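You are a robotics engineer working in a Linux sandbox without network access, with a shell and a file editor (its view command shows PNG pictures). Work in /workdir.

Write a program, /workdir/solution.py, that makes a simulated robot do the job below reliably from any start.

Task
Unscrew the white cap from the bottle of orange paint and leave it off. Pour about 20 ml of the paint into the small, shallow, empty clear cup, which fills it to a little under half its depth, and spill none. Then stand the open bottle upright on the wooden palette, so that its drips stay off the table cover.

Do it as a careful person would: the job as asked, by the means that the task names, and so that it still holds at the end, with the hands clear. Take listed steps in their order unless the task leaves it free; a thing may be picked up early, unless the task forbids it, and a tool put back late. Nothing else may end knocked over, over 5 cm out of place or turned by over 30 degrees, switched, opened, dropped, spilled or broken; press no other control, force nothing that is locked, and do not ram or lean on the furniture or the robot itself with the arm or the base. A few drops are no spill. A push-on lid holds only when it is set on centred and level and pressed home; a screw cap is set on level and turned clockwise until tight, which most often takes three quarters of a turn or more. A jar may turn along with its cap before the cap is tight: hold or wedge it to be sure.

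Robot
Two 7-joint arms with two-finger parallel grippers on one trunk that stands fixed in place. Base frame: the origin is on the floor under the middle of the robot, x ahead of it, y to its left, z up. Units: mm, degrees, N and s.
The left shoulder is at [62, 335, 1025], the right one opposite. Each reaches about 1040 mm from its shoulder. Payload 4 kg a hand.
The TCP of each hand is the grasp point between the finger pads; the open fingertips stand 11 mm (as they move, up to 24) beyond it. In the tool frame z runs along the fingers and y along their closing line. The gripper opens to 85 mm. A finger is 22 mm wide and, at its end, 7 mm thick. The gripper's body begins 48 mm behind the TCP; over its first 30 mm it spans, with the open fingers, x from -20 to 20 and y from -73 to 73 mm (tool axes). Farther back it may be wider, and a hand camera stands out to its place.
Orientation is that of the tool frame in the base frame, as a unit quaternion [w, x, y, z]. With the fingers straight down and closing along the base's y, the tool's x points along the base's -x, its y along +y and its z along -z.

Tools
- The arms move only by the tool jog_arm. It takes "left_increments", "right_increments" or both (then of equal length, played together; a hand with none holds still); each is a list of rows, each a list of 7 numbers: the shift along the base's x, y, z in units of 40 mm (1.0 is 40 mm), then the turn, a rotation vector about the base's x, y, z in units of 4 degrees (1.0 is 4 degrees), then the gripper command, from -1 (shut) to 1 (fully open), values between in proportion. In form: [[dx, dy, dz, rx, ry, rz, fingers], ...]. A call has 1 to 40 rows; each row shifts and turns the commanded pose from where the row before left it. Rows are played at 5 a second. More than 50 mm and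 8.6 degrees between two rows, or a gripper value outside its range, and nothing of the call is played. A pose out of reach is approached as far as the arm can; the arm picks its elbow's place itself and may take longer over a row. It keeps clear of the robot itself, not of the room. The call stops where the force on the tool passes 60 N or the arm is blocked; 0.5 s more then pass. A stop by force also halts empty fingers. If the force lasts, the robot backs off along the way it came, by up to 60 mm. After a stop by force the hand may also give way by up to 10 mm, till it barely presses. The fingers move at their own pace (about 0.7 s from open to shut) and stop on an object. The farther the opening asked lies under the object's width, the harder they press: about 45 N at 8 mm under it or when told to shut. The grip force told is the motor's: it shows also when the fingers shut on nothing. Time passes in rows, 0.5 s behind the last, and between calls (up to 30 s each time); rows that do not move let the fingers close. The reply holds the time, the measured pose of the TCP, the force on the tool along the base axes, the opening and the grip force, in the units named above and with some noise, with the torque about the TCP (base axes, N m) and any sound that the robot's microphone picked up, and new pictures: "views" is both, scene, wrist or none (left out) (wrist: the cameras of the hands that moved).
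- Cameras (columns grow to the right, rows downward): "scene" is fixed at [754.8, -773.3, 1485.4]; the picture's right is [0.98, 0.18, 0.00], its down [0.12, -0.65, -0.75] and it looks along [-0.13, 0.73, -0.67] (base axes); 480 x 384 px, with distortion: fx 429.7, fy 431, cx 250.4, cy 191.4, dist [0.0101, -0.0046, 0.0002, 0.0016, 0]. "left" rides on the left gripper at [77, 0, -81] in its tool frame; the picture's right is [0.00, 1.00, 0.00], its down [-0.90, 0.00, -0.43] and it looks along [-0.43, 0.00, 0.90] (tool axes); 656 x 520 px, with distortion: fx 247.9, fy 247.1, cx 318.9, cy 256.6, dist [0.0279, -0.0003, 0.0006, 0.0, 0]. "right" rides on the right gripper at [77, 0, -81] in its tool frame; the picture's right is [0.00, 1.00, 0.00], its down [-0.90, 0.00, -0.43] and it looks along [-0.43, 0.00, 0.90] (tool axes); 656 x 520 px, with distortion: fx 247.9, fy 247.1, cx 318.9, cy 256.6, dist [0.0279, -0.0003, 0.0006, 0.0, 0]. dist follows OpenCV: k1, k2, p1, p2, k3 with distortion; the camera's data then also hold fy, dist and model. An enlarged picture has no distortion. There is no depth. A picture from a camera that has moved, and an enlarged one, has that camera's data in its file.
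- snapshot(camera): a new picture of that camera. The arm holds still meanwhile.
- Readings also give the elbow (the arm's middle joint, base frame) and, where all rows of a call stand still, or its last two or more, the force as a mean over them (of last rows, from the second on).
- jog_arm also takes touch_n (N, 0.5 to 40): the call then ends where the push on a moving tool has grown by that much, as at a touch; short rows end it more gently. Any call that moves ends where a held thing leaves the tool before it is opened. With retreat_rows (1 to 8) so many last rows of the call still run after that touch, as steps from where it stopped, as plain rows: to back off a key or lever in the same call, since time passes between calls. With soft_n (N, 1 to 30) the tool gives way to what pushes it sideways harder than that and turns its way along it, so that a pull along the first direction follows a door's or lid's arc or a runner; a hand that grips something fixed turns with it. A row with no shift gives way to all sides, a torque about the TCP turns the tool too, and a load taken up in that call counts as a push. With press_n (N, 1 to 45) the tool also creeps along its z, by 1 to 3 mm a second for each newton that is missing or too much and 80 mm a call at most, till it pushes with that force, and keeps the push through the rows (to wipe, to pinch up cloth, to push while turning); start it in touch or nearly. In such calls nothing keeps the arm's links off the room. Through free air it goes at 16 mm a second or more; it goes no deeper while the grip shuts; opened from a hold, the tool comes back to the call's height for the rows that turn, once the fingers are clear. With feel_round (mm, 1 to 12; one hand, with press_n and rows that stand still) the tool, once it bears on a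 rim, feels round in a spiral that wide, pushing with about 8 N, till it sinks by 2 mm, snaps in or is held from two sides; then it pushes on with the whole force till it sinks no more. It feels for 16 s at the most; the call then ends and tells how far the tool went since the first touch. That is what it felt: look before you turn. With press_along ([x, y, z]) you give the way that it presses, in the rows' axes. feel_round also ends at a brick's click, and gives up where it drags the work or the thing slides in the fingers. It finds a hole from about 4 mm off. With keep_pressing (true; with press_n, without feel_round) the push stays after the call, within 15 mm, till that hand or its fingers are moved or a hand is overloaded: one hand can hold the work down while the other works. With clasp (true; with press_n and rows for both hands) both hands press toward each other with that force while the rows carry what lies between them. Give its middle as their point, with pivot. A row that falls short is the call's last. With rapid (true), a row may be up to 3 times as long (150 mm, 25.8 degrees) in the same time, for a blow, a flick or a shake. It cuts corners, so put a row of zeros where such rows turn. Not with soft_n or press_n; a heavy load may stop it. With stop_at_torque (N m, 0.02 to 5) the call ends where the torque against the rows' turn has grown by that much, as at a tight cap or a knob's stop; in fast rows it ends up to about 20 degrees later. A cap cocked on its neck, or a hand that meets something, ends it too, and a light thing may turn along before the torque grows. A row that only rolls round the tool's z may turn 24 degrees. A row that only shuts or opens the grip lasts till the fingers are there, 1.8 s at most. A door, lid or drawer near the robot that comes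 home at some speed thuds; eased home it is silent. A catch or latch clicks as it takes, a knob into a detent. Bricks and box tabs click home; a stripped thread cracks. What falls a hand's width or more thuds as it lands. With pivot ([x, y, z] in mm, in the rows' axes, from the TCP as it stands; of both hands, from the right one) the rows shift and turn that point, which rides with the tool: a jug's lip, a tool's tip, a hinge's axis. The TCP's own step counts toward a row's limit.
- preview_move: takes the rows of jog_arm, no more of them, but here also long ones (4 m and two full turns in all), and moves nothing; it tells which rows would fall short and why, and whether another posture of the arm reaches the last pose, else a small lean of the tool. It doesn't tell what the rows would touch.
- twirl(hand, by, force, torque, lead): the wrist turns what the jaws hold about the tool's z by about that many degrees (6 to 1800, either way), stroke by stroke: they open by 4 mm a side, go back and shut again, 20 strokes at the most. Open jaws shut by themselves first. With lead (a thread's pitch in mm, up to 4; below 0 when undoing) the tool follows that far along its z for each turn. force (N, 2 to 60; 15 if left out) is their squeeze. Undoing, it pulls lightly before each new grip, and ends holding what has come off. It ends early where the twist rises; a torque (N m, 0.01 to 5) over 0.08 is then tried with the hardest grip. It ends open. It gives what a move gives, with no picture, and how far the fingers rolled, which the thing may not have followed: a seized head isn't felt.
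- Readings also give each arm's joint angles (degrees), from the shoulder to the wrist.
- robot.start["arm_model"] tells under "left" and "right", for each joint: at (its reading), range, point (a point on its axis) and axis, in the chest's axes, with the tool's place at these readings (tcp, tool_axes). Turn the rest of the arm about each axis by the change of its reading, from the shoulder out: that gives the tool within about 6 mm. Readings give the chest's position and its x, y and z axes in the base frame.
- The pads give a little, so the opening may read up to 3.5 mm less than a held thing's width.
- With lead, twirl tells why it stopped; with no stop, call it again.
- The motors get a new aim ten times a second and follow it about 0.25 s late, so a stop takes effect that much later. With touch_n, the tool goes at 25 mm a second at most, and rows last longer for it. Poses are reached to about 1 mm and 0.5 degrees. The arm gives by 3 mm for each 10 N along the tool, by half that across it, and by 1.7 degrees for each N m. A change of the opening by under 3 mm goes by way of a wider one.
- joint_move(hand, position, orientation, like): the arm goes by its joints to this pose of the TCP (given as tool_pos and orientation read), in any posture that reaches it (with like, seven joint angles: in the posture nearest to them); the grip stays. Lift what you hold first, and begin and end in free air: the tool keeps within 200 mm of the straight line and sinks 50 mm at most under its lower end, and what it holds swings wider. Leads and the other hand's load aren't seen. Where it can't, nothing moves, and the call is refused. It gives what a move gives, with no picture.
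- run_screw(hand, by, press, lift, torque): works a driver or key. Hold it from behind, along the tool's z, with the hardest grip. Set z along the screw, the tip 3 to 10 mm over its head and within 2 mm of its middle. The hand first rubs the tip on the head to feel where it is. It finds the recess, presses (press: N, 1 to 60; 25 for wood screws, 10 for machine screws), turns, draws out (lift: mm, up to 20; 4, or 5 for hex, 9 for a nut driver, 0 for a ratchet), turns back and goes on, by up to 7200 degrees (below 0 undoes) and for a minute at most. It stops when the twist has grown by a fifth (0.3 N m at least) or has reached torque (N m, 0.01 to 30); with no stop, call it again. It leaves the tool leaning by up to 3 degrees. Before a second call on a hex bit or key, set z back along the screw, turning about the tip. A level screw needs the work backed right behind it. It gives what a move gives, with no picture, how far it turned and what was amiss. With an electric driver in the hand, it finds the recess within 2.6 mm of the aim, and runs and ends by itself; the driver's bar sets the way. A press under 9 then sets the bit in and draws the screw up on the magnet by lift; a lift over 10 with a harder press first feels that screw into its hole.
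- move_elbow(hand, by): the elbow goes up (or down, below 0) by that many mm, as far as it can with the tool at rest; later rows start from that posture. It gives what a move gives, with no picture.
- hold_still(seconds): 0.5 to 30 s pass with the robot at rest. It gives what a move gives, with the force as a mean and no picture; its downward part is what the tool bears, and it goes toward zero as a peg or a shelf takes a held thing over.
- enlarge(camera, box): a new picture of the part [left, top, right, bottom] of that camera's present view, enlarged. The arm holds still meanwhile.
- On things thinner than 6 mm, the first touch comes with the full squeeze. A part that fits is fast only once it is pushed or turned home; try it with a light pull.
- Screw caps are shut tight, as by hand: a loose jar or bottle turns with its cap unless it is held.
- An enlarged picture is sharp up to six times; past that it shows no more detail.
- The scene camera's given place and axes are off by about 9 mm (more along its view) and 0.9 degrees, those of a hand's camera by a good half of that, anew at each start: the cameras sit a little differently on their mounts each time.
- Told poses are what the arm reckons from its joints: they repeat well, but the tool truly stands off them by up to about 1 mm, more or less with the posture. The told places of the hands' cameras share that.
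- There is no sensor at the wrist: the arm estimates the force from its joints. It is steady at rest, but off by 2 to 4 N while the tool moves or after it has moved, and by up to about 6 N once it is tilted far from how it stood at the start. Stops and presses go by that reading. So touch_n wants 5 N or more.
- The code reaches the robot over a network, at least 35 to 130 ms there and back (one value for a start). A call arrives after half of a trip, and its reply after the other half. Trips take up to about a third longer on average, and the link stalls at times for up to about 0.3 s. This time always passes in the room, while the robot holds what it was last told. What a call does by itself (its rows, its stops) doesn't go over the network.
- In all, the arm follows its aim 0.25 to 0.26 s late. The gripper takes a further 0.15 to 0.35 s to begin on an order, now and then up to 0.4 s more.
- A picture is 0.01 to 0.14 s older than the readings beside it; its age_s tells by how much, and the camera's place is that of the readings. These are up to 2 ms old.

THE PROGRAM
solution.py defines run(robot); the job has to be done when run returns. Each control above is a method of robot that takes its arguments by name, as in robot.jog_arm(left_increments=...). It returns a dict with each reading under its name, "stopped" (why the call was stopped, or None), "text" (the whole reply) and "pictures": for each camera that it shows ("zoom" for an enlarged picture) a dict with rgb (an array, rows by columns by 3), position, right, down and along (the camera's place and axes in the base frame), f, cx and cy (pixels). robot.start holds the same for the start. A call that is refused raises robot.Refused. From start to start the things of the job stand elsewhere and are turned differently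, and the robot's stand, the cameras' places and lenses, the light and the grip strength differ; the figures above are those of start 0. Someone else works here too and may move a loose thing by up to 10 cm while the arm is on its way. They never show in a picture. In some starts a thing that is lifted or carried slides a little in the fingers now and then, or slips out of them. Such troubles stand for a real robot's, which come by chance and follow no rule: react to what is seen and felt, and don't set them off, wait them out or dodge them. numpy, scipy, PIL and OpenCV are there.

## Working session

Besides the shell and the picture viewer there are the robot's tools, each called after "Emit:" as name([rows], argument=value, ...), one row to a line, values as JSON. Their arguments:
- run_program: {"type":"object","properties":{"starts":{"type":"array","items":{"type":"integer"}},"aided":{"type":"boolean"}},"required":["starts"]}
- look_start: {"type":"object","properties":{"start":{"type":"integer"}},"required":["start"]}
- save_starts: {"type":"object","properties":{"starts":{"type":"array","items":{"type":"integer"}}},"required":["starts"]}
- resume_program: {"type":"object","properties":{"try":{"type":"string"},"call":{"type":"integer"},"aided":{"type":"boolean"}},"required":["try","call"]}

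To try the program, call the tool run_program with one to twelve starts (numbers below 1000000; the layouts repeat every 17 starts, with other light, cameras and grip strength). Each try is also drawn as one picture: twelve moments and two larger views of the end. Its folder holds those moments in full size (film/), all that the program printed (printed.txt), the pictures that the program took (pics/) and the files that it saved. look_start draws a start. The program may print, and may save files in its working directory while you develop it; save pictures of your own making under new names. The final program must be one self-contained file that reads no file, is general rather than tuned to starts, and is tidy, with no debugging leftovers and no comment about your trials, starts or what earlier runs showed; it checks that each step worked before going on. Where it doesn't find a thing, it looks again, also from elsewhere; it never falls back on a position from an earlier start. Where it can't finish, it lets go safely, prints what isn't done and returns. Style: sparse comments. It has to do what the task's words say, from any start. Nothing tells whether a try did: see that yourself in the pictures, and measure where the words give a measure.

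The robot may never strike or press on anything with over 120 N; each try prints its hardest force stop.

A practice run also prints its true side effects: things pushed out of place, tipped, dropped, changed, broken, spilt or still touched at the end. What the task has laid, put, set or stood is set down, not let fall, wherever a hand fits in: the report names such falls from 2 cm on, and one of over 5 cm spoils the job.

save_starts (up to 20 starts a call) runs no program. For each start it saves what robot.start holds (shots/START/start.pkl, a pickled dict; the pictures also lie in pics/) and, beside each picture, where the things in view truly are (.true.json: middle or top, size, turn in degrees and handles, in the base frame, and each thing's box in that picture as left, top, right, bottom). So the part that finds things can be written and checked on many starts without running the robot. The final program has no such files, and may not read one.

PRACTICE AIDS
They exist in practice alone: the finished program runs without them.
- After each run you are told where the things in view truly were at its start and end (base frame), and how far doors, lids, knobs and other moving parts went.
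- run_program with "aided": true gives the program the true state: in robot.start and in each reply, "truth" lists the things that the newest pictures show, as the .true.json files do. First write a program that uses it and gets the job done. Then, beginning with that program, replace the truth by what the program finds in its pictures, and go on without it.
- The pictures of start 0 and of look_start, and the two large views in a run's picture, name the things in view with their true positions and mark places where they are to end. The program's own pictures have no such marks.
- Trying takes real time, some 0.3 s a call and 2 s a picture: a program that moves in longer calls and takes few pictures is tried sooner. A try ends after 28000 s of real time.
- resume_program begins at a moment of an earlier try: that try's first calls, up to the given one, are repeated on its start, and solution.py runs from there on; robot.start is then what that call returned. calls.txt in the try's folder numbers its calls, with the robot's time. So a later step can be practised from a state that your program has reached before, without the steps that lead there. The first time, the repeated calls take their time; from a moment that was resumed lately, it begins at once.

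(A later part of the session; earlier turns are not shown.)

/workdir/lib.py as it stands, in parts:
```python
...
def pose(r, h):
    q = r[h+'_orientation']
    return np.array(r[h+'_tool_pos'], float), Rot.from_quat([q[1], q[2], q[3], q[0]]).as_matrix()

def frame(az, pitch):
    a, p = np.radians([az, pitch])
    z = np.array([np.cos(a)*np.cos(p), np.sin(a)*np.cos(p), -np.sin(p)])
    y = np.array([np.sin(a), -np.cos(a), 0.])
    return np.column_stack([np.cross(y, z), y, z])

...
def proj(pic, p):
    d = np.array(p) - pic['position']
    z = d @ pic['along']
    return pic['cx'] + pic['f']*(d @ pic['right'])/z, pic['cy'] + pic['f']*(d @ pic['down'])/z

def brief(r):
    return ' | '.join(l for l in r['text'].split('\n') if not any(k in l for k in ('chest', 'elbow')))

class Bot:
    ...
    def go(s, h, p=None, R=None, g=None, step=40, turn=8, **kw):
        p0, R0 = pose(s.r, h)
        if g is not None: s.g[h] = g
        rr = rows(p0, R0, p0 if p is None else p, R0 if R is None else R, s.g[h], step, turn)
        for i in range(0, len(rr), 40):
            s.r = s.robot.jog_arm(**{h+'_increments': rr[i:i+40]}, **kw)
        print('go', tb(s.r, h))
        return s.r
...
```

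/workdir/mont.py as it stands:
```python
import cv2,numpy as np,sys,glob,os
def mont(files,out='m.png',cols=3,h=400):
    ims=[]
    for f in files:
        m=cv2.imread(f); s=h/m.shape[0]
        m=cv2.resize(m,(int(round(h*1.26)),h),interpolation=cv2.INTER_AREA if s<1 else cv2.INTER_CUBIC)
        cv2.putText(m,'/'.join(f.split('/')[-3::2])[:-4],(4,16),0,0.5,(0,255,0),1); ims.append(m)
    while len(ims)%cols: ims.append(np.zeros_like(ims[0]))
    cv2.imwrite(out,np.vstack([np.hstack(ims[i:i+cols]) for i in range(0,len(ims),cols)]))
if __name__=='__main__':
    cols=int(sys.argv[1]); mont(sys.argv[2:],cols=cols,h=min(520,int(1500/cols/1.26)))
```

Emit:
resume_program(try="005_start19", call=23, aided=true)

```text
start 19: the program ran to its end; ended at 51 s after 13 calls; force stops 0; side effects: bottle orange is still touched; picture: runs/006_start19/film.png
truly, at the start (base frame, mm): paint bottle middle [689.0, -62.0, 829.0], turned 130.0 degrees; portion cup middle [565.0, 138.0, 775.0], turned 127.0 degrees; paint palette middle [806.0, -255.0, 762.0], turned 135.0 degrees; white wine glass middle [627.0, 213.0, 835.0], turned 135.0 degrees; round brush middle [501.0, 326.0, 828.0], turned -45.0 degrees; small rinse cup middle [524.0, 303.0, 790.0], turned 135.0 degrees; bottle cap middle [689.0, -62.0, 892.0], turned 130.0 degrees; cup lid middle [717.0, 238.0, 789.0], turned 58.0 degrees; cup of black paint middle [717.0, 238.0, 774.0], turned 58.0 degrees; cup lid middle [758.0, 184.0, 784.0], turned 22.0 degrees; small cup of black paint middle [758.0, 184.0, 771.0], turned 22.0 degrees
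truly, at the end (base frame, mm): paint bottle middle [600.0, -39.0, 829.0], turned 130.0 degrees; portion cup middle [565.0, 138.0, 775.0], turned 127.0 degrees; paint palette middle [806.0, -255.0, 762.0], turned 135.0 degrees; round brush middle [501.0, 326.0, 828.0], turned -45.0 degrees; bottle cap middle [430.0, 90.0, 769.0], turned 70.0 degrees; white wine glass middle [627.0, 213.0, 835.0], turned 135.0 degrees; small rinse cup middle [524.0, 303.0, 790.0], turned 135.0 degrees; cup lid middle [758.0, 184.0, 784.0], turned 22.0 degrees; small cup of black paint middle [758.0, 184.0, 771.0], turned 22.0 degrees; cup lid middle [717.0, 238.0, 789.0], turned 58.0 degrees; cup of black paint middle [717.0, 238.0, 774.0], turned 58.0 degrees; cup lid middle [891.0, 113.0, 761.0], turned 136.0 degrees; cup lid middle [941.0, 51.0, 761.0], turned 177.0 degrees; cup lid middle [669.0, 448.0, 791.0], turned -81.0 degrees; cup of lime paint middle [669.0, 448.0, 775.0], turned -81.0 degrees; cup lid middle [969.0, -171.0, 791.0], turned 20.0 degrees
go t=36.4 left [430.5, 89.1, 999.8] F=[-1.2, -0.5, 1.4] op=48.8 gf=44.1 [('tle', [600.0, -39.0, 829.0], 130.0, 0), ('cap', [431.0, 89.0, 990.0], 70.0, 0)] None
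go t=38.0 left [429.4, 90.1, 799.5] F=[0.5, 0.5, 1.4] op=48.8 gf=44.4 [('tle', [600.0, -39.0, 829.0], 130.0, 0), ('cap', [430.0, 90.0, 790.0], 70.0, 0)] None
go t=39.6 left [430.8, 90.1, 781.6] F=[-0.3, 0.3, 3.4] op=48.8 gf=44.4 [('tle', [600.0, -39.0, 829.0], 130.0, 0), ('cap', [431.0, 90.0, 772.0], 70.0, 0)] stopped in row 1 (left hand): the force on the tool changed by as much as was asked; the commanded pose now lies on the row's line, as far along as the tool got
go t=41.5 left [429.7, 89.8, 781.4] F=[0.4, 0.0, 1.6] op=85.2 gf=0.0 [('tle', [600.0, -39.0, 829.0], 130.0, 0), ('cap', [430.0, 90.0, 769.0], 70.0, 0)] None
go t=43.5 left [430.7, 90.7, 1000.2] F=[-0.6, 0.8, -1.6] op=85.2 gf=0.0 [('tle', [600.0, -39.0, 829.0], 130.0, 0), ('cap', [430.0, 90.0, 769.0], 70.0, 0)] None
go t=47.7 left [607.4, -3.3, 991.6] F=[-0.4, 0.2, 1.5] op=85.2 gf=0.0 [('tle', [600.0, -39.0, 829.0], 130.0, 0), ('cap', [430.0, 90.0, 769.0], 70.0, 0)] None
go t=49.8 left [479.5, 199.1, 1040.0] F=[-1.1, -1.0, 0.6] op=85.2 gf=0.0 [('tle', [600.0, -39.0, 829.0], 130.0, 0), ('cap', [430.0, 90.0, 769.0], 70.0, 0)] None
go t=51.0 left [452.9, 184.3, 935.2] F=[0.8, 0.4, 1.3] op=85.2 gf=0.0 [('tle', [600.0, -39.0, 829.0], 130.0, 0), ('cap', [430.0, 90.0, 769.0], 70.0, 0)] None
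```

```bash
cd /workdir; d=runs/006_start19/pics; ls $d | grep png; cat runs/006_start19/calls.txt | tail -15; python3 mont.py 3 $(ls $d/*.png | tail -n 6)
```

```text
028_right.png
039_left.png
040_zoom.png
042_left.png
042_scene.png
043_left.png
044_zoom.png
22 33.1 s enlarge
23 33.1 s snapshot
24 34.2 s hold_still
25 36.4 s jog_arm
26 38.0 s jog_arm
27 39.6 s jog_arm
28 41.5 s jog_arm
29 43.5 s jog_arm
30 47.7 s jog_arm
31 47.7 s snapshot
32 47.8 s enlarge
33 49.8 s jog_arm
34 51.0 s jog_arm
35 51.1 s snapshot
36 51.1 s enlarge
```

View /workdir/m.png

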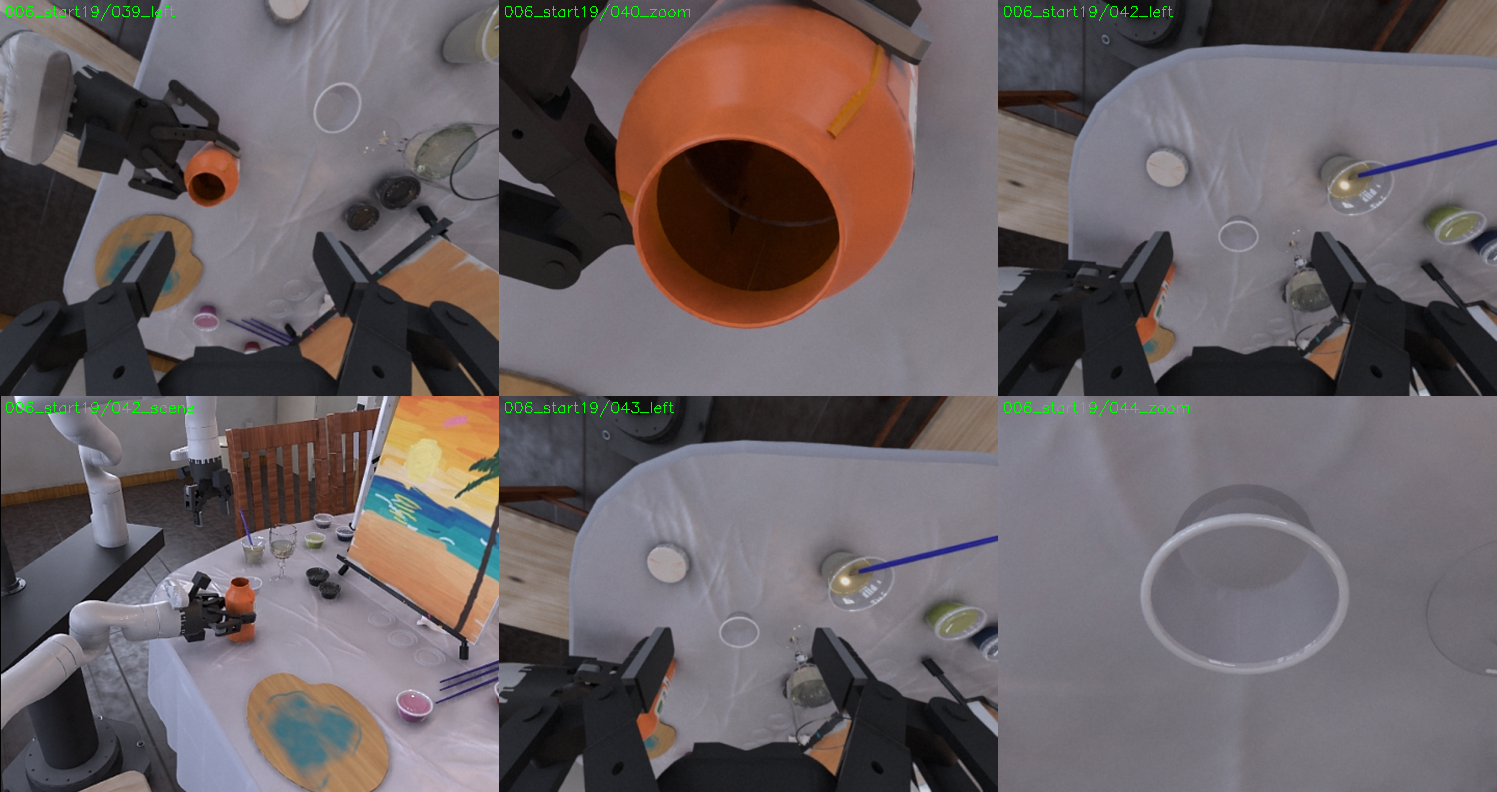

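```bash
cd /workdir; cat > solution.py <<'E'
import sys; sys.path.insert(0, '/workdir')
from lib import *

def run(robot):
    b = Bot(robot)
    b.g['right'] = -1; b.g['left'] = 1
    print(brief(robot.move_elbow(hand='right', by=300)))
    b.r = robot.hold_still(seconds=0.5)
    print(b.r['right_elbow'])
    C = np.array([565, 138, 760.])
    R0 = frame(45, 10)
    d = np.array([np.cos(np.radians(135)), np.sin(np.radians(135)), 0])
    ax = np.cross([0, 0, 1], d)
    def at(th):
        Q = Rot.from_rotvec(ax*np.radians(th)).as_matrix()
        t = np.radians(th)
        lip = C - 5*d + [0, 0, max(138*np.cos(t) + 11.5*np.sin(t) + 10, 75)]
        if th < 40: lip = lip - d*(40-th)*1.2
        return lip - Q @ (np.array([0, 0, 70.]) + 20*d), Q @ R0
    b.go('right', [600, -40, 843], R0)
    b.go('right', *at(0), step=20)
    b.go('right', *at(20), step=20, turn=4)
    b.go('right', *at(35), step=20, turn=4)
    pic = robot.snapshot(camera='left')['pictures']['left']
    u, v = proj(pic, C + [0, 0, 50])
    box = [int(u-63), int(v-50), int(u+63), int(v+50)]
    for th in range(40, 90, 2):
        b.go('right', *at(th), step=20, turn=1, views='wrist' if th % 4 == 0 else 'none')
        z = robot.enlarge(camera='left', box=box)
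        im = z['pictures']['zoom']['rgb'].astype(int)
        m = (im[..., 0] - im[..., 2] > 60)
        cu, cv = proj(z['pictures']['zoom'], C + [0, 0, 3])
        n = m[int(cv)-40:int(cv)+40, int(cu)-40:int(cu)+40].sum()
        print(th, n, [t for t in z['truth'] if 'portion' in t['name']])
        if n > 300: break
    for i in range(6):
        robot.hold_still(seconds=1)
        robot.enlarge(camera='left', box=box)
    robot.snapshot(camera='right')
E
```

```text
(no output)
```

Emit:
resume_program(try="006_start19", call=36, aided=true)

```text
start 19: the program ran to its end; ended at 100 s after 65 calls; force stops 0; side effects: bottle orange tipped; bottle orange is still touched; picture: runs/007_start19/film.png
truly, at the start (base frame, mm): paint bottle middle [689.0, -62.0, 829.0], turned 130.0 degrees; portion cup middle [565.0, 138.0, 775.0], turned 127.0 degrees; paint palette middle [806.0, -255.0, 762.0], turned 135.0 degrees; white wine glass middle [627.0, 213.0, 835.0], turned 135.0 degrees; round brush middle [501.0, 326.0, 828.0], turned -45.0 degrees; small rinse cup middle [524.0, 303.0, 790.0], turned 135.0 degrees; bottle cap middle [689.0, -62.0, 892.0], turned 130.0 degrees; cup lid middle [717.0, 238.0, 789.0], turned 58.0 degrees; cup of black paint middle [717.0, 238.0, 774.0], turned 58.0 degrees; cup lid middle [758.0, 184.0, 784.0], turned 22.0 degrees; small cup of black paint middle [758.0, 184.0, 771.0], turned 22.0 degrees
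truly, at the end (base frame, mm): 
ght_opening: 61.6 | right_grasp_force: 44.1 | right_joint angles: [8.5, 66.8, -5.2, 123.0, 32.9, -85.3, 9.3]
[443.1, -278.1, 1190.9]
go t=58.1 right [600.1, -40.5, 842.8] F=[-1.0, 1.6, -3.9] op=61.6 gf=44.2 [('tle', [601.0, -40.0, 844.0], 130.0, 0), ('cap', [430.0, 90.0, 769.0], 70.0, 0)] None
go t=60.1 right [616.6, 86.7, 838.2] F=[-2.6, 0.7, -3.7] op=61.6 gf=44.1 [] None
go t=61.9 right [616.4, 87.4, 845.0] F=[-1.9, 0.4, -3.7] op=61.6 gf=44.6 [] None
go t=63.2 right [612.7, 89.8, 843.2] F=[-3.7, 1.0, -3.1] op=61.6 gf=44.5 [] None
go t=65.1 right [611.0, 91.4, 842.7] F=[-2.5, 2.1, -3.4] op=61.6 gf=44.2 [] None
40 0 []
go t=66.2 right [612.2, 90.7, 842.5] F=[-2.9, 3.1, -4.3] op=61.6 gf=43.5 [] None
42 0 []
go t=67.4 right [612.8, 90.3, 839.8] F=[-2.1, 2.1, -2.0] op=61.6 gf=44.5 [] None
44 0 []
go t=68.5 right [614.0, 89.3, 840.4] F=[-0.6, 2.4, -2.3] op=61.6 gf=44.3 [] None
46 0 []
go t=69.9 right [614.9, 87.9, 838.7] F=[-1.8, 0.7, -1.8] op=61.6 gf=44.8 [] None
48 0 []
go t=71.1 right [615.6, 87.8, 837.6] F=[-1.9, 1.1, -4.0] op=61.6 gf=44.4 [] None
50 0 []
go t=72.4 right [615.9, 86.6, 837.0] F=[-1.2, 1.6, -2.5] op=61.6 gf=43.8 [] None
52 0 []
go t=73.5 right [617.7, 86.4, 835.0] F=[-3.0, 2.6, -3.2] op=61.6 gf=43.6 [] None
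54 0 []
go t=74.7 right [616.5, 85.8, 834.4] F=[-2.9, 1.2, -2.3] op=61.6 gf=44.2 [] None
56 0 []
go t=75.9 right [618.4, 84.9, 832.4] F=[-3.8, 1.9, -1.9] op=61.6 gf=44.0 [] None
58 0 []
go t=77.2 right [617.7, 84.0, 830.8] F=[-2.3, 1.1, -2.7] op=61.6 gf=44.0 [] None
60 0 []
go t=78.5 right [619.9, 83.8, 830.1] F=[-1.8, 3.5, -3.5] op=61.6 gf=43.4 [] None
62 0 []
go t=79.7 right [619.0, 84.1, 828.5] F=[-3.0, 1.9, -2.0] op=61.6 gf=43.9 [] None
64 0 []
go t=80.8 right [619.3, 84.0, 826.3] F=[-4.1, 1.0, -3.0] op=61.6 gf=44.3 [] None
66 0 []
go t=82.0 right [619.8, 82.9, 826.9] F=[-2.0, 0.1, -3.9] op=61.6 gf=44.0 [] None
68 0 []
go t=83.3 right [619.4, 83.6, 829.1] F=[-2.6, 1.3, -3.4] op=61.6 gf=44.6 [] None
70 0 []
go t=84.3 right [620.6, 82.7, 833.8] F=[-2.9, 1.1, -4.1] op=61.6 gf=44.4 [] None
72 0 []
go t=85.4 right [620.4, 83.4, 833.8] F=[-3.1, 0.4, -3.3] op=61.6 gf=44.7 [] None
74 0 []
go t=86.4 right [619.7, 82.5, 838.7] F=[-1.4, 1.3, -4.3] op=61.6 gf=43.7 [] None
76 0 []
go t=87.7 right [619.7, 83.1, 839.1] F=[-2.5, 1.5, -2.3] op=61.6 gf=44.0 [] None
78 0 []
go t=88.7 right [619.7, 83.2, 842.1] F=[-2.5, 1.5, -3.0] op=61.6 gf=44.2 [] None
80 97 []
go t=90.0 right [619.1, 84.0, 846.1] F=[-3.7, 1.8, -2.6] op=61.6 gf=44.4 [] None
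82 4272 []
```

```bash
cd /workdir; d=runs/007_start19/pics; ls $d | grep png | tail -20; python3 mont.py 4 $(ls $d/*.png | tail -n 16)
```

```text
086_zoom.png
087_right.png
088_zoom.png
090_zoom.png
091_right.png
093_zoom.png
095_zoom.png
096_right.png
097_zoom.png
099_zoom.png
100_right.png
101_zoom.png
104_zoom.png
106_zoom.png
108_zoom.png
110_zoom.png
113_zoom.png
115_zoom.png
117_zoom.png
118_right.png
```

View /workdir/m.png

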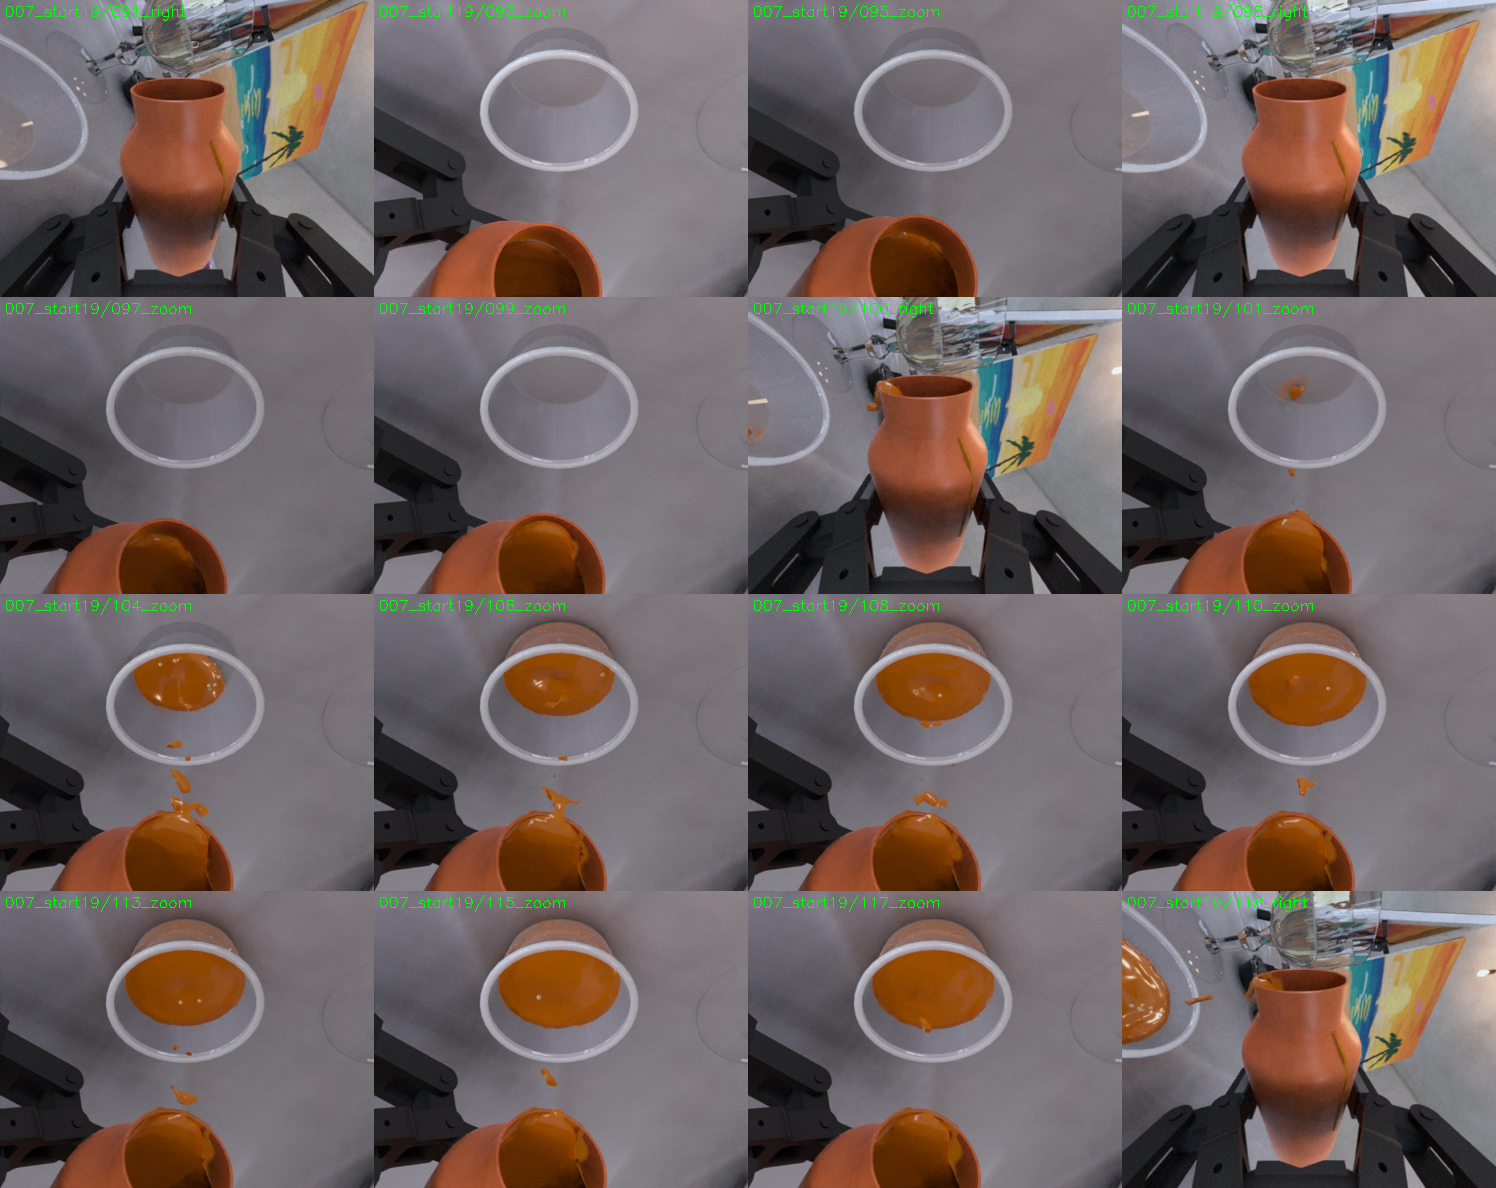

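```bash
cd /workdir; cat > t1.py <<'E'
import cv2,numpy as np,json,glob,pickle
ims=[cv2.imread(f'shots/{s}/pics/000_left.png') for s in range(17)]
acc=np.zeros((520,656,3),np.uint8)+255
for i,m in enumerate(ims):
    g=cv2.GaussianBlur(m,(0,0),1).max(2)
    e=cv2.Canny((g<75).astype(np.uint8)*255,50,100)
    e[:290]=0
    acc[e>0]=np.random.RandomState(i).randint(0,200,3)
cv2.imwrite('m.png',cv2.resize(acc[280:],None,fx=2.2,fy=2.2,interpolation=cv2.INTER_NEAREST))
for s in range(17):
    st=pickle.load(open(f'shots/{s}/start.pkl','rb'))
    p=st['pictures']['left'];q=st['pictures']['right'];c=st['pictures']['scene']
    th={}
    for f in glob.glob(f'shots/{s}/pics/*.true.json'):
        for t in json.load(open(f))['things']: th[t['name']]=t
    line=f"{s} f {p['f']} {p['cx']} {p['cy']} {p['dist'][0]} | {q['f']} {q['rgb'].shape} | {c['f']} {c['rgb'].shape}"
    if th:
        r=th['small rinse cup']; a=np.radians(r['yaw']-90); u=np.array([np.cos(a),np.sin(a)]); v=np.array([-u[1],u[0]])
        o=np.array(r['centre'][:2])
        for n in ('paint bottle','portion cup','paint palette'):
            d=np.array(th[n]['centre'][:2])-o; line+=f" {n[-6:]} ({d@u:.0f},{d@v:.0f})"
        line+=f" robot ({-o@u:.0f},{-o@v:.0f}) {r['yaw']-90}"
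    print(line)
E
python3 t1.py
```

```text
0 f 247.9 318.9 256.6 0.0279 | 247.9 (520, 656, 3) | 429.7 (384, 480, 3) bottle (31,-522) on cup (22,-405) alette (-225,-600) robot (-535,156) 45.0
1 f 247.9 318.9 256.6 0.0279 | 247.9 (520, 656, 3) | 378.5 (384, 480, 3) bottle (18,-409) on cup (-19,-275) alette (-195,-594) robot (-585,156) 45.0
2 f 247.9 318.9 256.6 0.0279 | 247.9 (520, 656, 3) | 378.7 (384, 480, 3) bottle (-141,-375) on cup (-88,-146) alette (-195,-594) robot (-585,156) 45.0
3 f 247.9 318.9 256.6 0.0279 | 247.9 (520, 656, 3) | 528.6 (384, 480, 3) bottle (-160,-345) on cup (-88,-148) alette (-255,-609) robot (-585,156) 45.0
4 f 247.9 318.9 256.6 0.0279 | 247.9 (520, 656, 3) | 376.5 (384, 480, 3)
5 f 247.9 318.9 256.6 0.0279 | 247.9 (520, 656, 3) | 398.5 (384, 480, 3)
6 f 247.9 318.9 256.6 0.0279 | 247.9 (520, 656, 3) | 503.9 (384, 480, 3) bottle (-158,-392) on cup (-31,-236) alette (-195,-594) robot (-535,156) 45.0
7 f 247.9 318.9 256.6 0.0279 | 247.9 (520, 656, 3) | 457.8 (384, 480, 3) bottle (-155,-186) on cup (31,-384) alette (-195,-594) robot (-635,156) 0.0
8 f 247.9 318.9 256.6 0.0279 | 247.9 (520, 656, 3) | 528.6 (384, 480, 3) bottle (-28,-467) on cup (-53,-299) alette (-235,-564) robot (-585,156) 45.0
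9 f 247.9 318.9 256.6 0.0279 | 247.9 (520, 656, 3) | 508.4 (384, 480, 3) bottle (1,-528) on cup (-128,-252) alette (-195,-594) robot (-585,206) 45.0
10 f 247.9 318.9 256.6 0.0279 | 247.9 (520, 656, 3) | 397.0 (384, 480, 3) bottle (-31,-406) on cup (-75,-128) alette (-219,-596) robot (-585,106) 0.0
11 f 247.9 318.9 256.6 0.0279 | 247.9 (520, 656, 3) | 473.1 (384, 480, 3) bottle (13,-390) on cup (-88,-263) alette (-213,-533) robot (-635,156) 0.0
12 f 247.9 318.9 256.6 0.0279 | 247.9 (520, 656, 3) | 360.2 (384, 480, 3) bottle (47,-343) on cup (-102,-272) alette (-195,-594) robot (-635,106) 0.0
13 f 247.9 318.9 256.6 0.0279 | 247.9 (520, 656, 3) | 468.7 (384, 480, 3) bottle (-48,-328) on cup (-129,-190) alette (-241,-607) robot (-585,206) 45.0
14 f 247.9 318.9 256.6 0.0279 | 247.9 (520, 656, 3) | 398.9 (384, 480, 3) bottle (-7,-498) on cup (-151,-221) alette (-244,-452) robot (-535,106) 45.0
15 f 247.9 318.9 256.6 0.0279 | 247.9 (520, 656, 3) | 498.0 (384, 480, 3) bottle (-48,-222) on cup (5,-354) alette (-251,-568) robot (-635,206) 45.0
16 f 247.9 318.9 256.6 0.0279 | 247.9 (520, 656, 3) | 482.9 (384, 480, 3) bottle (-146,-383) on cup (-105,-226) alette (-195,-594) robot (-585,156) 45.0
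```

View /workdir/m.png

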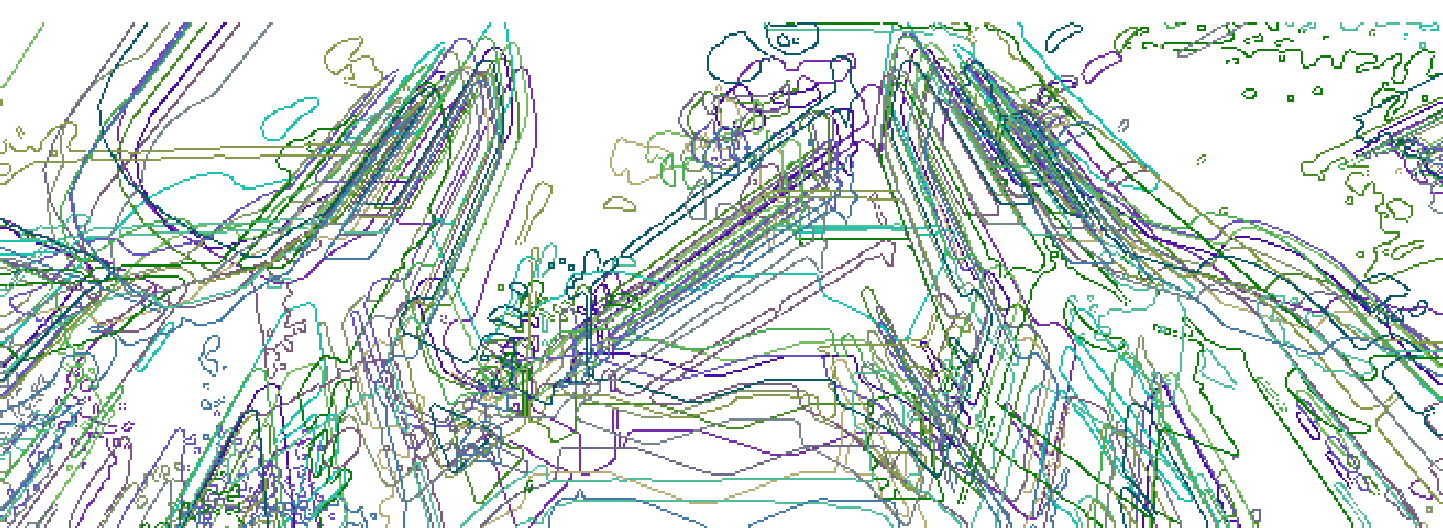

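```bash
cd /workdir; cat > solution.py <<'E'
import sys; sys.path.insert(0, '/workdir')
from lib import *
import pickle

def run(robot):
    b = Bot(robot)
    sc = robot.start['pictures']['scene']
    P = np.array([520, -230, 1050.])
    v = P - sc['position']; v /= np.linalg.norm(v)
    out = []
    z = np.cross(v, [0, 0, 1]); z /= np.linalg.norm(z)
    def shot(name):
        p, R = pose(b.r, 'right')
        u, w = proj(sc, p - 85*R[:, 2])
        pic = robot.enlarge(camera='scene', box=[int(u-70), int(w-56), int(u+70), int(w+56)])['pictures']['zoom']
        out.append((name, pic, p, R))
    y = -v
    R = np.column_stack([np.cross(y, z), y, z])
    if R[2, 0] < 0: R = R @ np.diag([-1, -1, 1])
    q = list(np.roll(Rot.from_matrix(R).as_quat(), 1))
    b.r = robot.joint_move(hand='right', position=list(P + 85*z), orientation=q, like=[8, 60, -5, 120, 30, -80, 10]); print(brief(b.r))
    shot('side')
    b.go('right', P + 85*z, R @ Rot.from_euler('z', 90, degrees=True).as_matrix())
    shot('top85')
    b.go('right', g=62/42.5-1); shot('top62')
    b.go('right', g=49/42.5-1); shot('top49')
    pickle.dump(out, open('hand.pkl', 'wb'))
E
```

```text
(no output)
```

Emit:
run_program(starts=[19])

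```text
start 19: the program ran to its end; ended at 16 s after 9 calls; force stops 0; side effects: none; picture: runs/008_start19/film.png
truly, at the start (base frame, mm): paint bottle middle [689.0, -62.0, 829.0], turned 130.0 degrees; portion cup middle [565.0, 138.0, 775.0], turned 127.0 degrees; paint palette middle [806.0, -255.0, 762.0], turned 135.0 degrees; white wine glass middle [627.0, 213.0, 835.0], turned 135.0 degrees; round brush middle [501.0, 326.0, 828.0], turned -45.0 degrees; small rinse cup middle [524.0, 303.0, 790.0], turned 135.0 degrees; bottle cap middle [689.0, -62.0, 892.0], turned 130.0 degrees; cup lid middle [717.0, 238.0, 789.0], turned 58.0 degrees; cup of black paint middle [717.0, 238.0, 774.0], turned 58.0 degrees; cup lid middle [758.0, 184.0, 784.0], turned 22.0 degrees; small cup of black paint middle [758.0, 184.0, 771.0], turned 22.0 degrees
truly, at the end (base frame, mm): paint bottle middle [689.0, -62.0, 829.0], turned 130.0 degrees; portion cup middle [565.0, 138.0, 775.0], turned 127.0 degrees; paint palette middle [806.0, -255.0, 762.0], turned 135.0 degrees; bottle cap middle [689.0, -62.0, 892.0], turned 130.0 degrees; white wine glass middle [627.0, 213.0, 835.0], turned 135.0 degrees; round brush middle [501.0, 326.0, 828.0], turned -45.0 degrees; small rinse cup middle [524.0, 303.0, 790.0], turned 135.0 degrees; cup lid middle [717.0, 238.0, 789.0], turned 58.0 degrees; cup of black paint middle [717.0, 238.0, 774.0], turned 58.0 degrees; cup lid middle [758.0, 184.0, 784.0], turned 22.0 degrees; small cup of black paint middle [758.0, 184.0, 771.0], turned 22.0 degrees
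time: 10.7 | left_tool_pos: [444.8, 115.2, 1072.2] | left_orientation: [0.0, 0.0, 1.0, 0.0] | left_force: [0.6, -1.1, 0.6] | left_torque: [0.1, 0.13, 0.01] | left_opening: 85.2 | left_grasp_force: 0.1 | left_joint angles: [7.5, 20.9, -32.0, 79.2, 11.0, 83.0, 140.9] | right_tool_pos: [593.3, -187.3, 1050.0] | right_orientation: [-0.025, 0.621, 0.338, 0.707] | right_force: [-3.0, 1.0, -1.4] | right_torque: [-0.27, -0.18, -0.27] | right_opening: 85.2 | right_grasp_force: 0.1 | right_joint angles: [-11.4, 37.1, -10.6, 140.0, 33.5, -83.6, 29.9]
go t=13.7 right [593.5, -186.7, 1049.9] F=[-2.5, 1.3, -1.7] op=85.2 gf=0.0 [] None
go t=15.1 right [593.4, -186.6, 1049.8] F=[-3.3, 1.3, -0.6] op=62.4 gf=0.0 [] None
go t=16.4 right [593.4, -186.6, 1049.8] F=[-3.4, 1.3, -0.6] op=49.2 gf=0.0 [] None
```

```bash
cd /workdir; cat > t2.py <<'E'
import pickle,cv2,numpy as np
from lib import proj
o=pickle.load(open('runs/008_start19/hand.pkl','rb'))
tiles=[]
for name,pic,p,R in o:
    ax=0 if name=='side' else 1
    zs=np.arange(40,-260,-0.4); xs=np.arange(130,-100,-0.4)
    Z,X=np.meshgrid(zs,xs)
    P=p+Z[...,None]*R[:,2]+X[...,None]*R[:,ax]
    u,v=proj(pic,P)
    im=cv2.remap(pic['rgb'][...,::-1].copy(),u.astype('f4'),v.astype('f4'),cv2.INTER_CUBIC)
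    im=(255*(im/255.)**0.5).astype('u1')
    for z in range(40,-260,-20):
        c=int((40-z)/0.4); cv2.line(im,(c,0),(c,600),(0,200,0) if z else (0,0,255),1); cv2.putText(im,str(z),(c+2,12),0,0.4,(0,255,255))
    for x in range(120,-100,-20):
        c=int((130-x)/0.4); cv2.line(im,(0,c),(800,c),(0,200,0) if x else (0,0,255),1); cv2.putText(im,str(x),(2,c-2),0,0.4,(0,255,255))
    tiles.append(im)
cv2.imwrite('m.png',np.vstack([np.hstack(tiles[:2]),np.hstack(tiles[2:])]))
E
python3 t2.py
```

```text
(no output)
```

View /workdir/m.png

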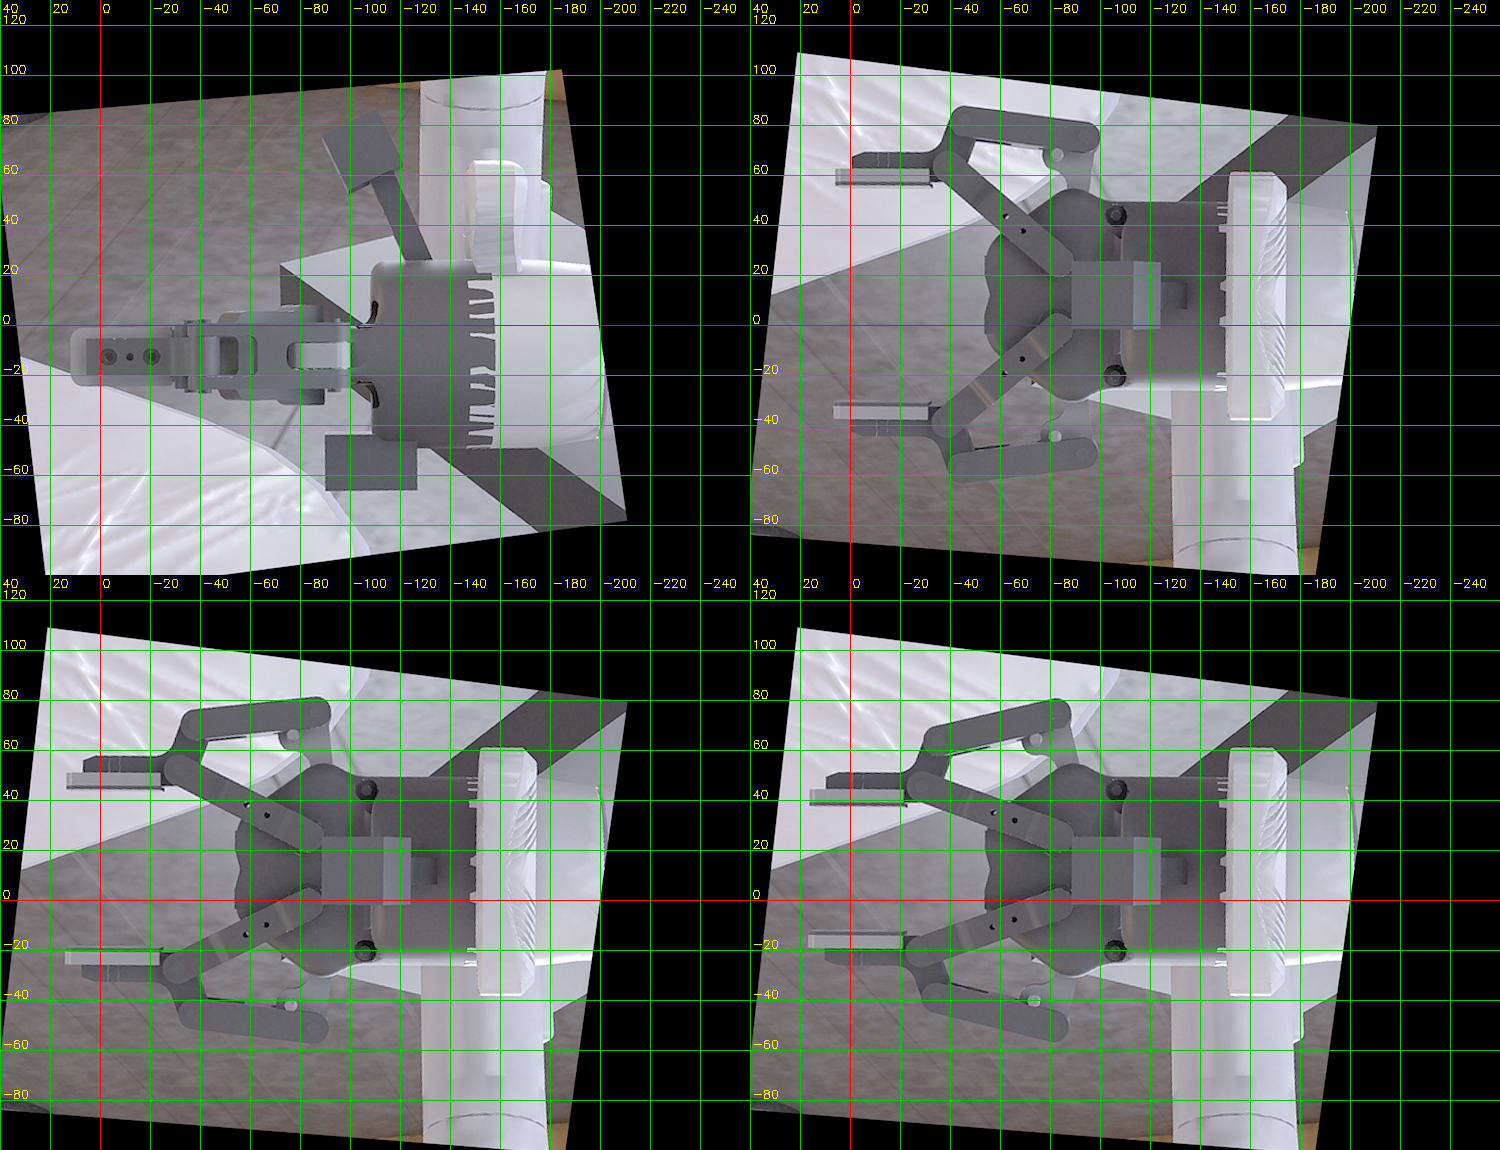

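```bash
mkdir -p /workdir/src; cd /workdir; cat > src/a_head.py <<'E'
"""Unscrew the paint bottle, pour 20 ml into the portion cup and stand the bottle on the palette.

The right hand holds the bottle from the side and carries it just above the table. The left hand
takes the cap off and then watches the level in the cup. Units: mm, degrees, ml.
"""
import itertools

import cv2
import numpy as np
from scipy import ndimage, optimize, sparse
from scipy.sparse import csgraph
from scipy.spatial.transform import Rotation

TABLE = 760.0
UP = np.array([0.0, 0.0, 1.0])
OPEN, SHUT = 1.0, -1.0
CAMERA_MOUNT = np.array([77.0, 0.0, -81.0])


class Trouble(Exception):
    pass


# ---------------------------------------------------------------- geometry

def heading(az):
    a = np.radians(az)
    return np.stack([np.cos(a), np.sin(a), np.zeros_like(a)], axis=-1)


def bearing(v):
    return np.degrees(np.arctan2(v[..., 1], v[..., 0]))


def wrap(angle):
    return (angle + 180.0) % 360.0 - 180.0


def length(v):
    return np.linalg.norm(v, axis=-1)


def unit(v):
    return v / length(v)[..., None]


def above(xy, height):
    xy = np.asarray(xy, float)[..., :2]
    return np.concatenate([xy, np.full(xy.shape[:-1] + (1,), TABLE + height)], axis=-1)


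def turn(rotvec):
    return Rotation.from_rotvec(np.radians(rotvec)).as_matrix()


def turn_between(start, end):
    return np.degrees(Rotation.from_matrix(end @ start.T).as_rotvec())


def tool_frame(az, pitch):
    """Fingers pointing along az and down by pitch, closing level, with the camera on top."""
    z = heading(az) * np.cos(np.radians(pitch)) - UP * np.sin(np.radians(pitch))
    y = heading(az - 90.0)
    return np.column_stack([np.cross(y, z), y, z])


def circle(count):
    return heading(np.arange(count) * 360.0 / count)

E
cat > src/b_arm.py <<'E'

# ---------------------------------------------------------------- arms

class Arm:
    """One arm: its readings, its kinematics and its moves."""

    def __init__(self, rig, side):
        self.rig, self.side, self.grip = rig, side, OPEN
        start = rig.robot.start
        model = start["arm_model"][side]
        chest, axes = np.array(start["chest position"]), np.array(start["chest axes"])
        self.zero, self.limits = np.array(model["at"]), np.array(model["range"])
        self.points = chest + np.array(model["point"]) @ axes
        self.axes = unit(np.array(model["axis"]) @ axes)
        self.zero_pose = chest + np.array(model["tcp"]) @ axes, (np.array(model["tool_axes"]) @ axes).T
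        self.shoulder = self.points[1]
        self.upper = length(self.points[3] - self.points[1])
        self.fore = length(self.points[5] - self.points[3])
        self.hand = length(self.zero_pose[0] - self.points[5])

    def reading(self, name):
        return np.array(self.rig.last[f"{self.side}_{name}"], float)

    @property
    def pos(self):
        return self.reading("tool_pos")

    @property
    def rot(self):
        return Rotation.from_quat(np.roll(self.reading("orientation"), -1)).as_matrix()

    def forward(self, joints):
        pos, rot = self.zero_pose
        steps = turn(self.axes * (joints - self.zero)[:, None])
        for point, step in zip(self.points[::-1], steps[::-1]):
            pos, rot = point + step @ (pos - point), step @ rot
        return pos, rot

    def posture(self, pos, rot):
        """Joint angles for a pose, with the elbow up and the wrist's rolls near their middle."""
        def error(joints):
            p, r = self.forward(joints)
            return np.r_[p - pos, 3 * turn_between(r, rot), joints[2]]
        swing = wrap(bearing(pos - self.hand * rot[:, 2] - self.shoulder)) * self.axes[0, 2]
        fits = [optimize.least_squares(error, [swing, 45, 0, 100, 0, bend, 0], bounds=self.limits.T)
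                for bend in (-60, 60)]
        return min(fits, key=lambda f: f.cost + np.abs(f.x[[4, 6]]).sum() / 100).x

    def elbow_for(self, wrist):
        arm = wrist - self.shoulder
        span = length(arm)[..., None]
        along = (span ** 2 + self.upper ** 2 - self.fore ** 2) / (2 * span)
        rise = np.sqrt(np.maximum(self.upper ** 2 - along ** 2, 0))
        arm = arm / span
        return self.shoulder + along * arm + rise * unit(UP - arm[..., 2:] * arm)

    def slack(self, pos, pointing):
        """Roughly how many mm a pose lies inside the arm's comfortable reach (below 0: outside)."""
        wrist = pos - self.hand * pointing
        arm = wrist - self.shoulder
        forearm = unit(wrist - self.elbow_for(wrist))
        bend = np.degrees(np.arccos(np.clip((forearm * pointing).sum(-1), -1, 1)))
        return np.minimum.reduce([self.upper + self.fore - 12 - length(arm), length(arm) - 275,
                                  length(arm[..., :2]) - 190, 4 * (111 - bend)])

    def rows(self, poses, step, sweep):
        pos, rot, rows = self.pos, self.rot, []
        for goal, facing in poses:
            shift, swing = goal - pos, turn_between(rot, facing)
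            count = int(np.ceil(max(length(shift) / step, length(swing) / sweep, 1)))
            rows += [[*shift / count / 40, *swing / count / 4, self.grip]] * count
            pos, rot = goal, facing
        return rows

    def play(self, rows, **options):
        for i in range(0, len(rows), 40):
            chunk = np.array(rows[i:i + 40], float).tolist()
            reply = self.rig.call("jog_arm", **{f"{self.side}_increments": chunk}, **options)
            if reply["stopped"]:
                return reply["stopped"]
        return None

    def follow(self, poses, step=35.0, sweep=7.0, **options):
        """Moves through (position, rotation) poses and returns why it was stopped, if it was."""
        return self.play(self.rows(poses, step, sweep) + [[0] * 6 + [self.grip]], **options)

    def move(self, pos=None, rot=None, **options):
        return self.follow([(self.pos if pos is None else pos, self.rot if rot is None else rot)], **options)

    def fingers(self, grip):
        self.grip = grip
        self.play([[0] * 6 + [grip]] * 2)

    def unwind(self, facing):
        """Rolls the hand toward a rotation, the way round that keeps the last joint in range."""
        here, joints = self.rot, self.reading("joint angles")
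        z = here[:, 2]
        roll = np.degrees(np.arctan2(np.cross(here[:, 1], facing[:, 1]) @ z, here[:, 1] @ facing[:, 1]))
        sense = np.sign(self.axes[6] @ self.zero_pose[1][:, 2])
        roll = min((roll - 360, roll, roll + 360), key=lambda r: abs(joints[6] + sense * r))
        count = int(abs(roll) // 20) + 1
        self.play([[0, 0, 0, *z * roll / count / 4, self.grip]] * count)


class Rig:
    """The robot with its latest readings and the measured offsets of its cameras."""

    def __init__(self, robot):
        self.robot, self.last = robot, robot.start
        self.left, self.right = Arm(self, "left"), Arm(self, "right")
        self.offsets = {name: np.zeros(6) for name in ("left", "right", "scene")}
        self.lenses = {name: robot.start["pictures"][name] for name in self.offsets}

    def call(self, name, **arguments):
        reply = getattr(self.robot, name)(**arguments)
        if "left_tool_pos" in reply:
            self.last = reply
        return reply

    def look(self, camera):
        return View(self.call("snapshot", camera=camera)["pictures"][camera], camera, self.offsets)

E
cat > src/c_view.py <<'E'

# ---------------------------------------------------------------- pictures

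class View:
    """An undistorted picture with the pose of its camera."""

    def __init__(self, picture, camera, offsets):
        self.camera, self.offsets = camera, offsets
        self.told_pos = np.array(picture["position"], float)
        self.told_rot = np.column_stack([picture["right"], picture["down"], picture["along"]])
        self.focal = np.array([picture["f"], picture.get("fy", picture["f"])])
        self.centre = np.array([picture["cx"], picture["cy"]])
        self.rgb = np.ascontiguousarray(picture["rgb"], np.uint8)
        if "dist" in picture:
            lens = np.array([[self.focal[0], 0, self.centre[0]], [0, self.focal[1], self.centre[1]], [0, 0, 1]])
            self.rgb = cv2.undistort(self.rgb, lens, np.array(picture["dist"], float))
        self.settle()

    def settle(self):
        offset = self.offsets[self.camera]
        self.pos = self.told_pos + self.told_rot @ offset[:3]
        self.rot = self.told_rot @ turn(offset[3:])

    def project(self, points):
        local = (points - self.pos) @ self.rot
        depth = local[..., 2:]
        return np.where(depth > 5, self.centre + self.focal * local[..., :2] / np.maximum(depth, 5), -1e4)

    def rays(self, pixels):
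        flat = (np.asarray(pixels, float) - self.centre) / self.focal
        return np.concatenate([flat, np.ones(flat.shape[:-1] + (1,))], axis=-1) @ self.rot.T

    def on_level(self, pixels, height):
        rays = self.rays(pixels)
        return self.pos + rays * ((TABLE + height - self.pos[2]) / np.minimum(rays[..., 2:], -1e-3))

    def sample(self, image, points, outside=0.0):
        pixels = self.project(points).astype(np.float32)
        grid = pixels.reshape(-1, pixels.shape[-2], 2)
        values = cv2.remap(image.astype(np.float32, copy=False), grid, None, cv2.INTER_LINEAR,
                           borderMode=cv2.BORDER_CONSTANT, borderValue=(outside,) * 3)
        return values.reshape(pixels.shape[:-1] + image.shape[2:])

E
cat > src/z_survey_dev.py <<'E'

import pickle
def run(robot):
    rig = Rig(robot)
    pics = [(n, robot.start["pictures"][n]) for n in ("scene", "left", "right")]
    scene = View(robot.start["pictures"]["scene"], "scene", rig.offsets)
    focus = scene.on_level(scene.centre, 40)
    middle = (rig.left.pos[1] + rig.right.pos[1]) / 2
    print(focus, middle)
    truth = {}
    for arm, side in ((rig.left, 1), (rig.right, -1)):
        for i, (x, y, z, az, pitch) in enumerate(((500, 110, 1130, 25, 75), (400, 180, 1030, -10, 50), (500, 330, 1090, -40, 62))):
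            if arm is rig.right and i == 0: y = 60
            pos = np.array([x, middle + side * y, z], float)
            rot = tool_frame(bearing(focus - arm.shoulder) + side * (az + 15), pitch)
            if i == 0:
                arm.unwind(rot)
            for _ in range(30):
                if arm.slack(pos, rot[:, 2]) > 10: break
                wrist = pos - arm.hand * rot[:, 2] - arm.shoulder
                pos = pos + unit(wrist * [1, 1, 0]) * (10 if length(wrist) < 500 else -10)
            s = arm.move(pos, rot)
            print(arm.side, pos.round(), arm.pos, s, arm.reading("joint angles"), arm.reading("elbow"))
            r = robot.snapshot(camera=arm.side)
            pics.append((arm.side, r["pictures"][arm.side]))
            for t in r["truth"]: truth[(t["name"], tuple(t["centre"]))] = t
    r = robot.snapshot(camera="scene")
    pics.append(("scene", r["pictures"]["scene"]))
    pickle.dump(dict(pics=pics, truth=list(truth.values()), start={k: v for k, v in robot.start.items() if k != "pictures"}), open("survey.pkl", "wb"))
E
cat src/a_head.py src/b_arm.py src/c_view.py src/z_survey_dev.py > solution.py
```

```text
(no output)
```

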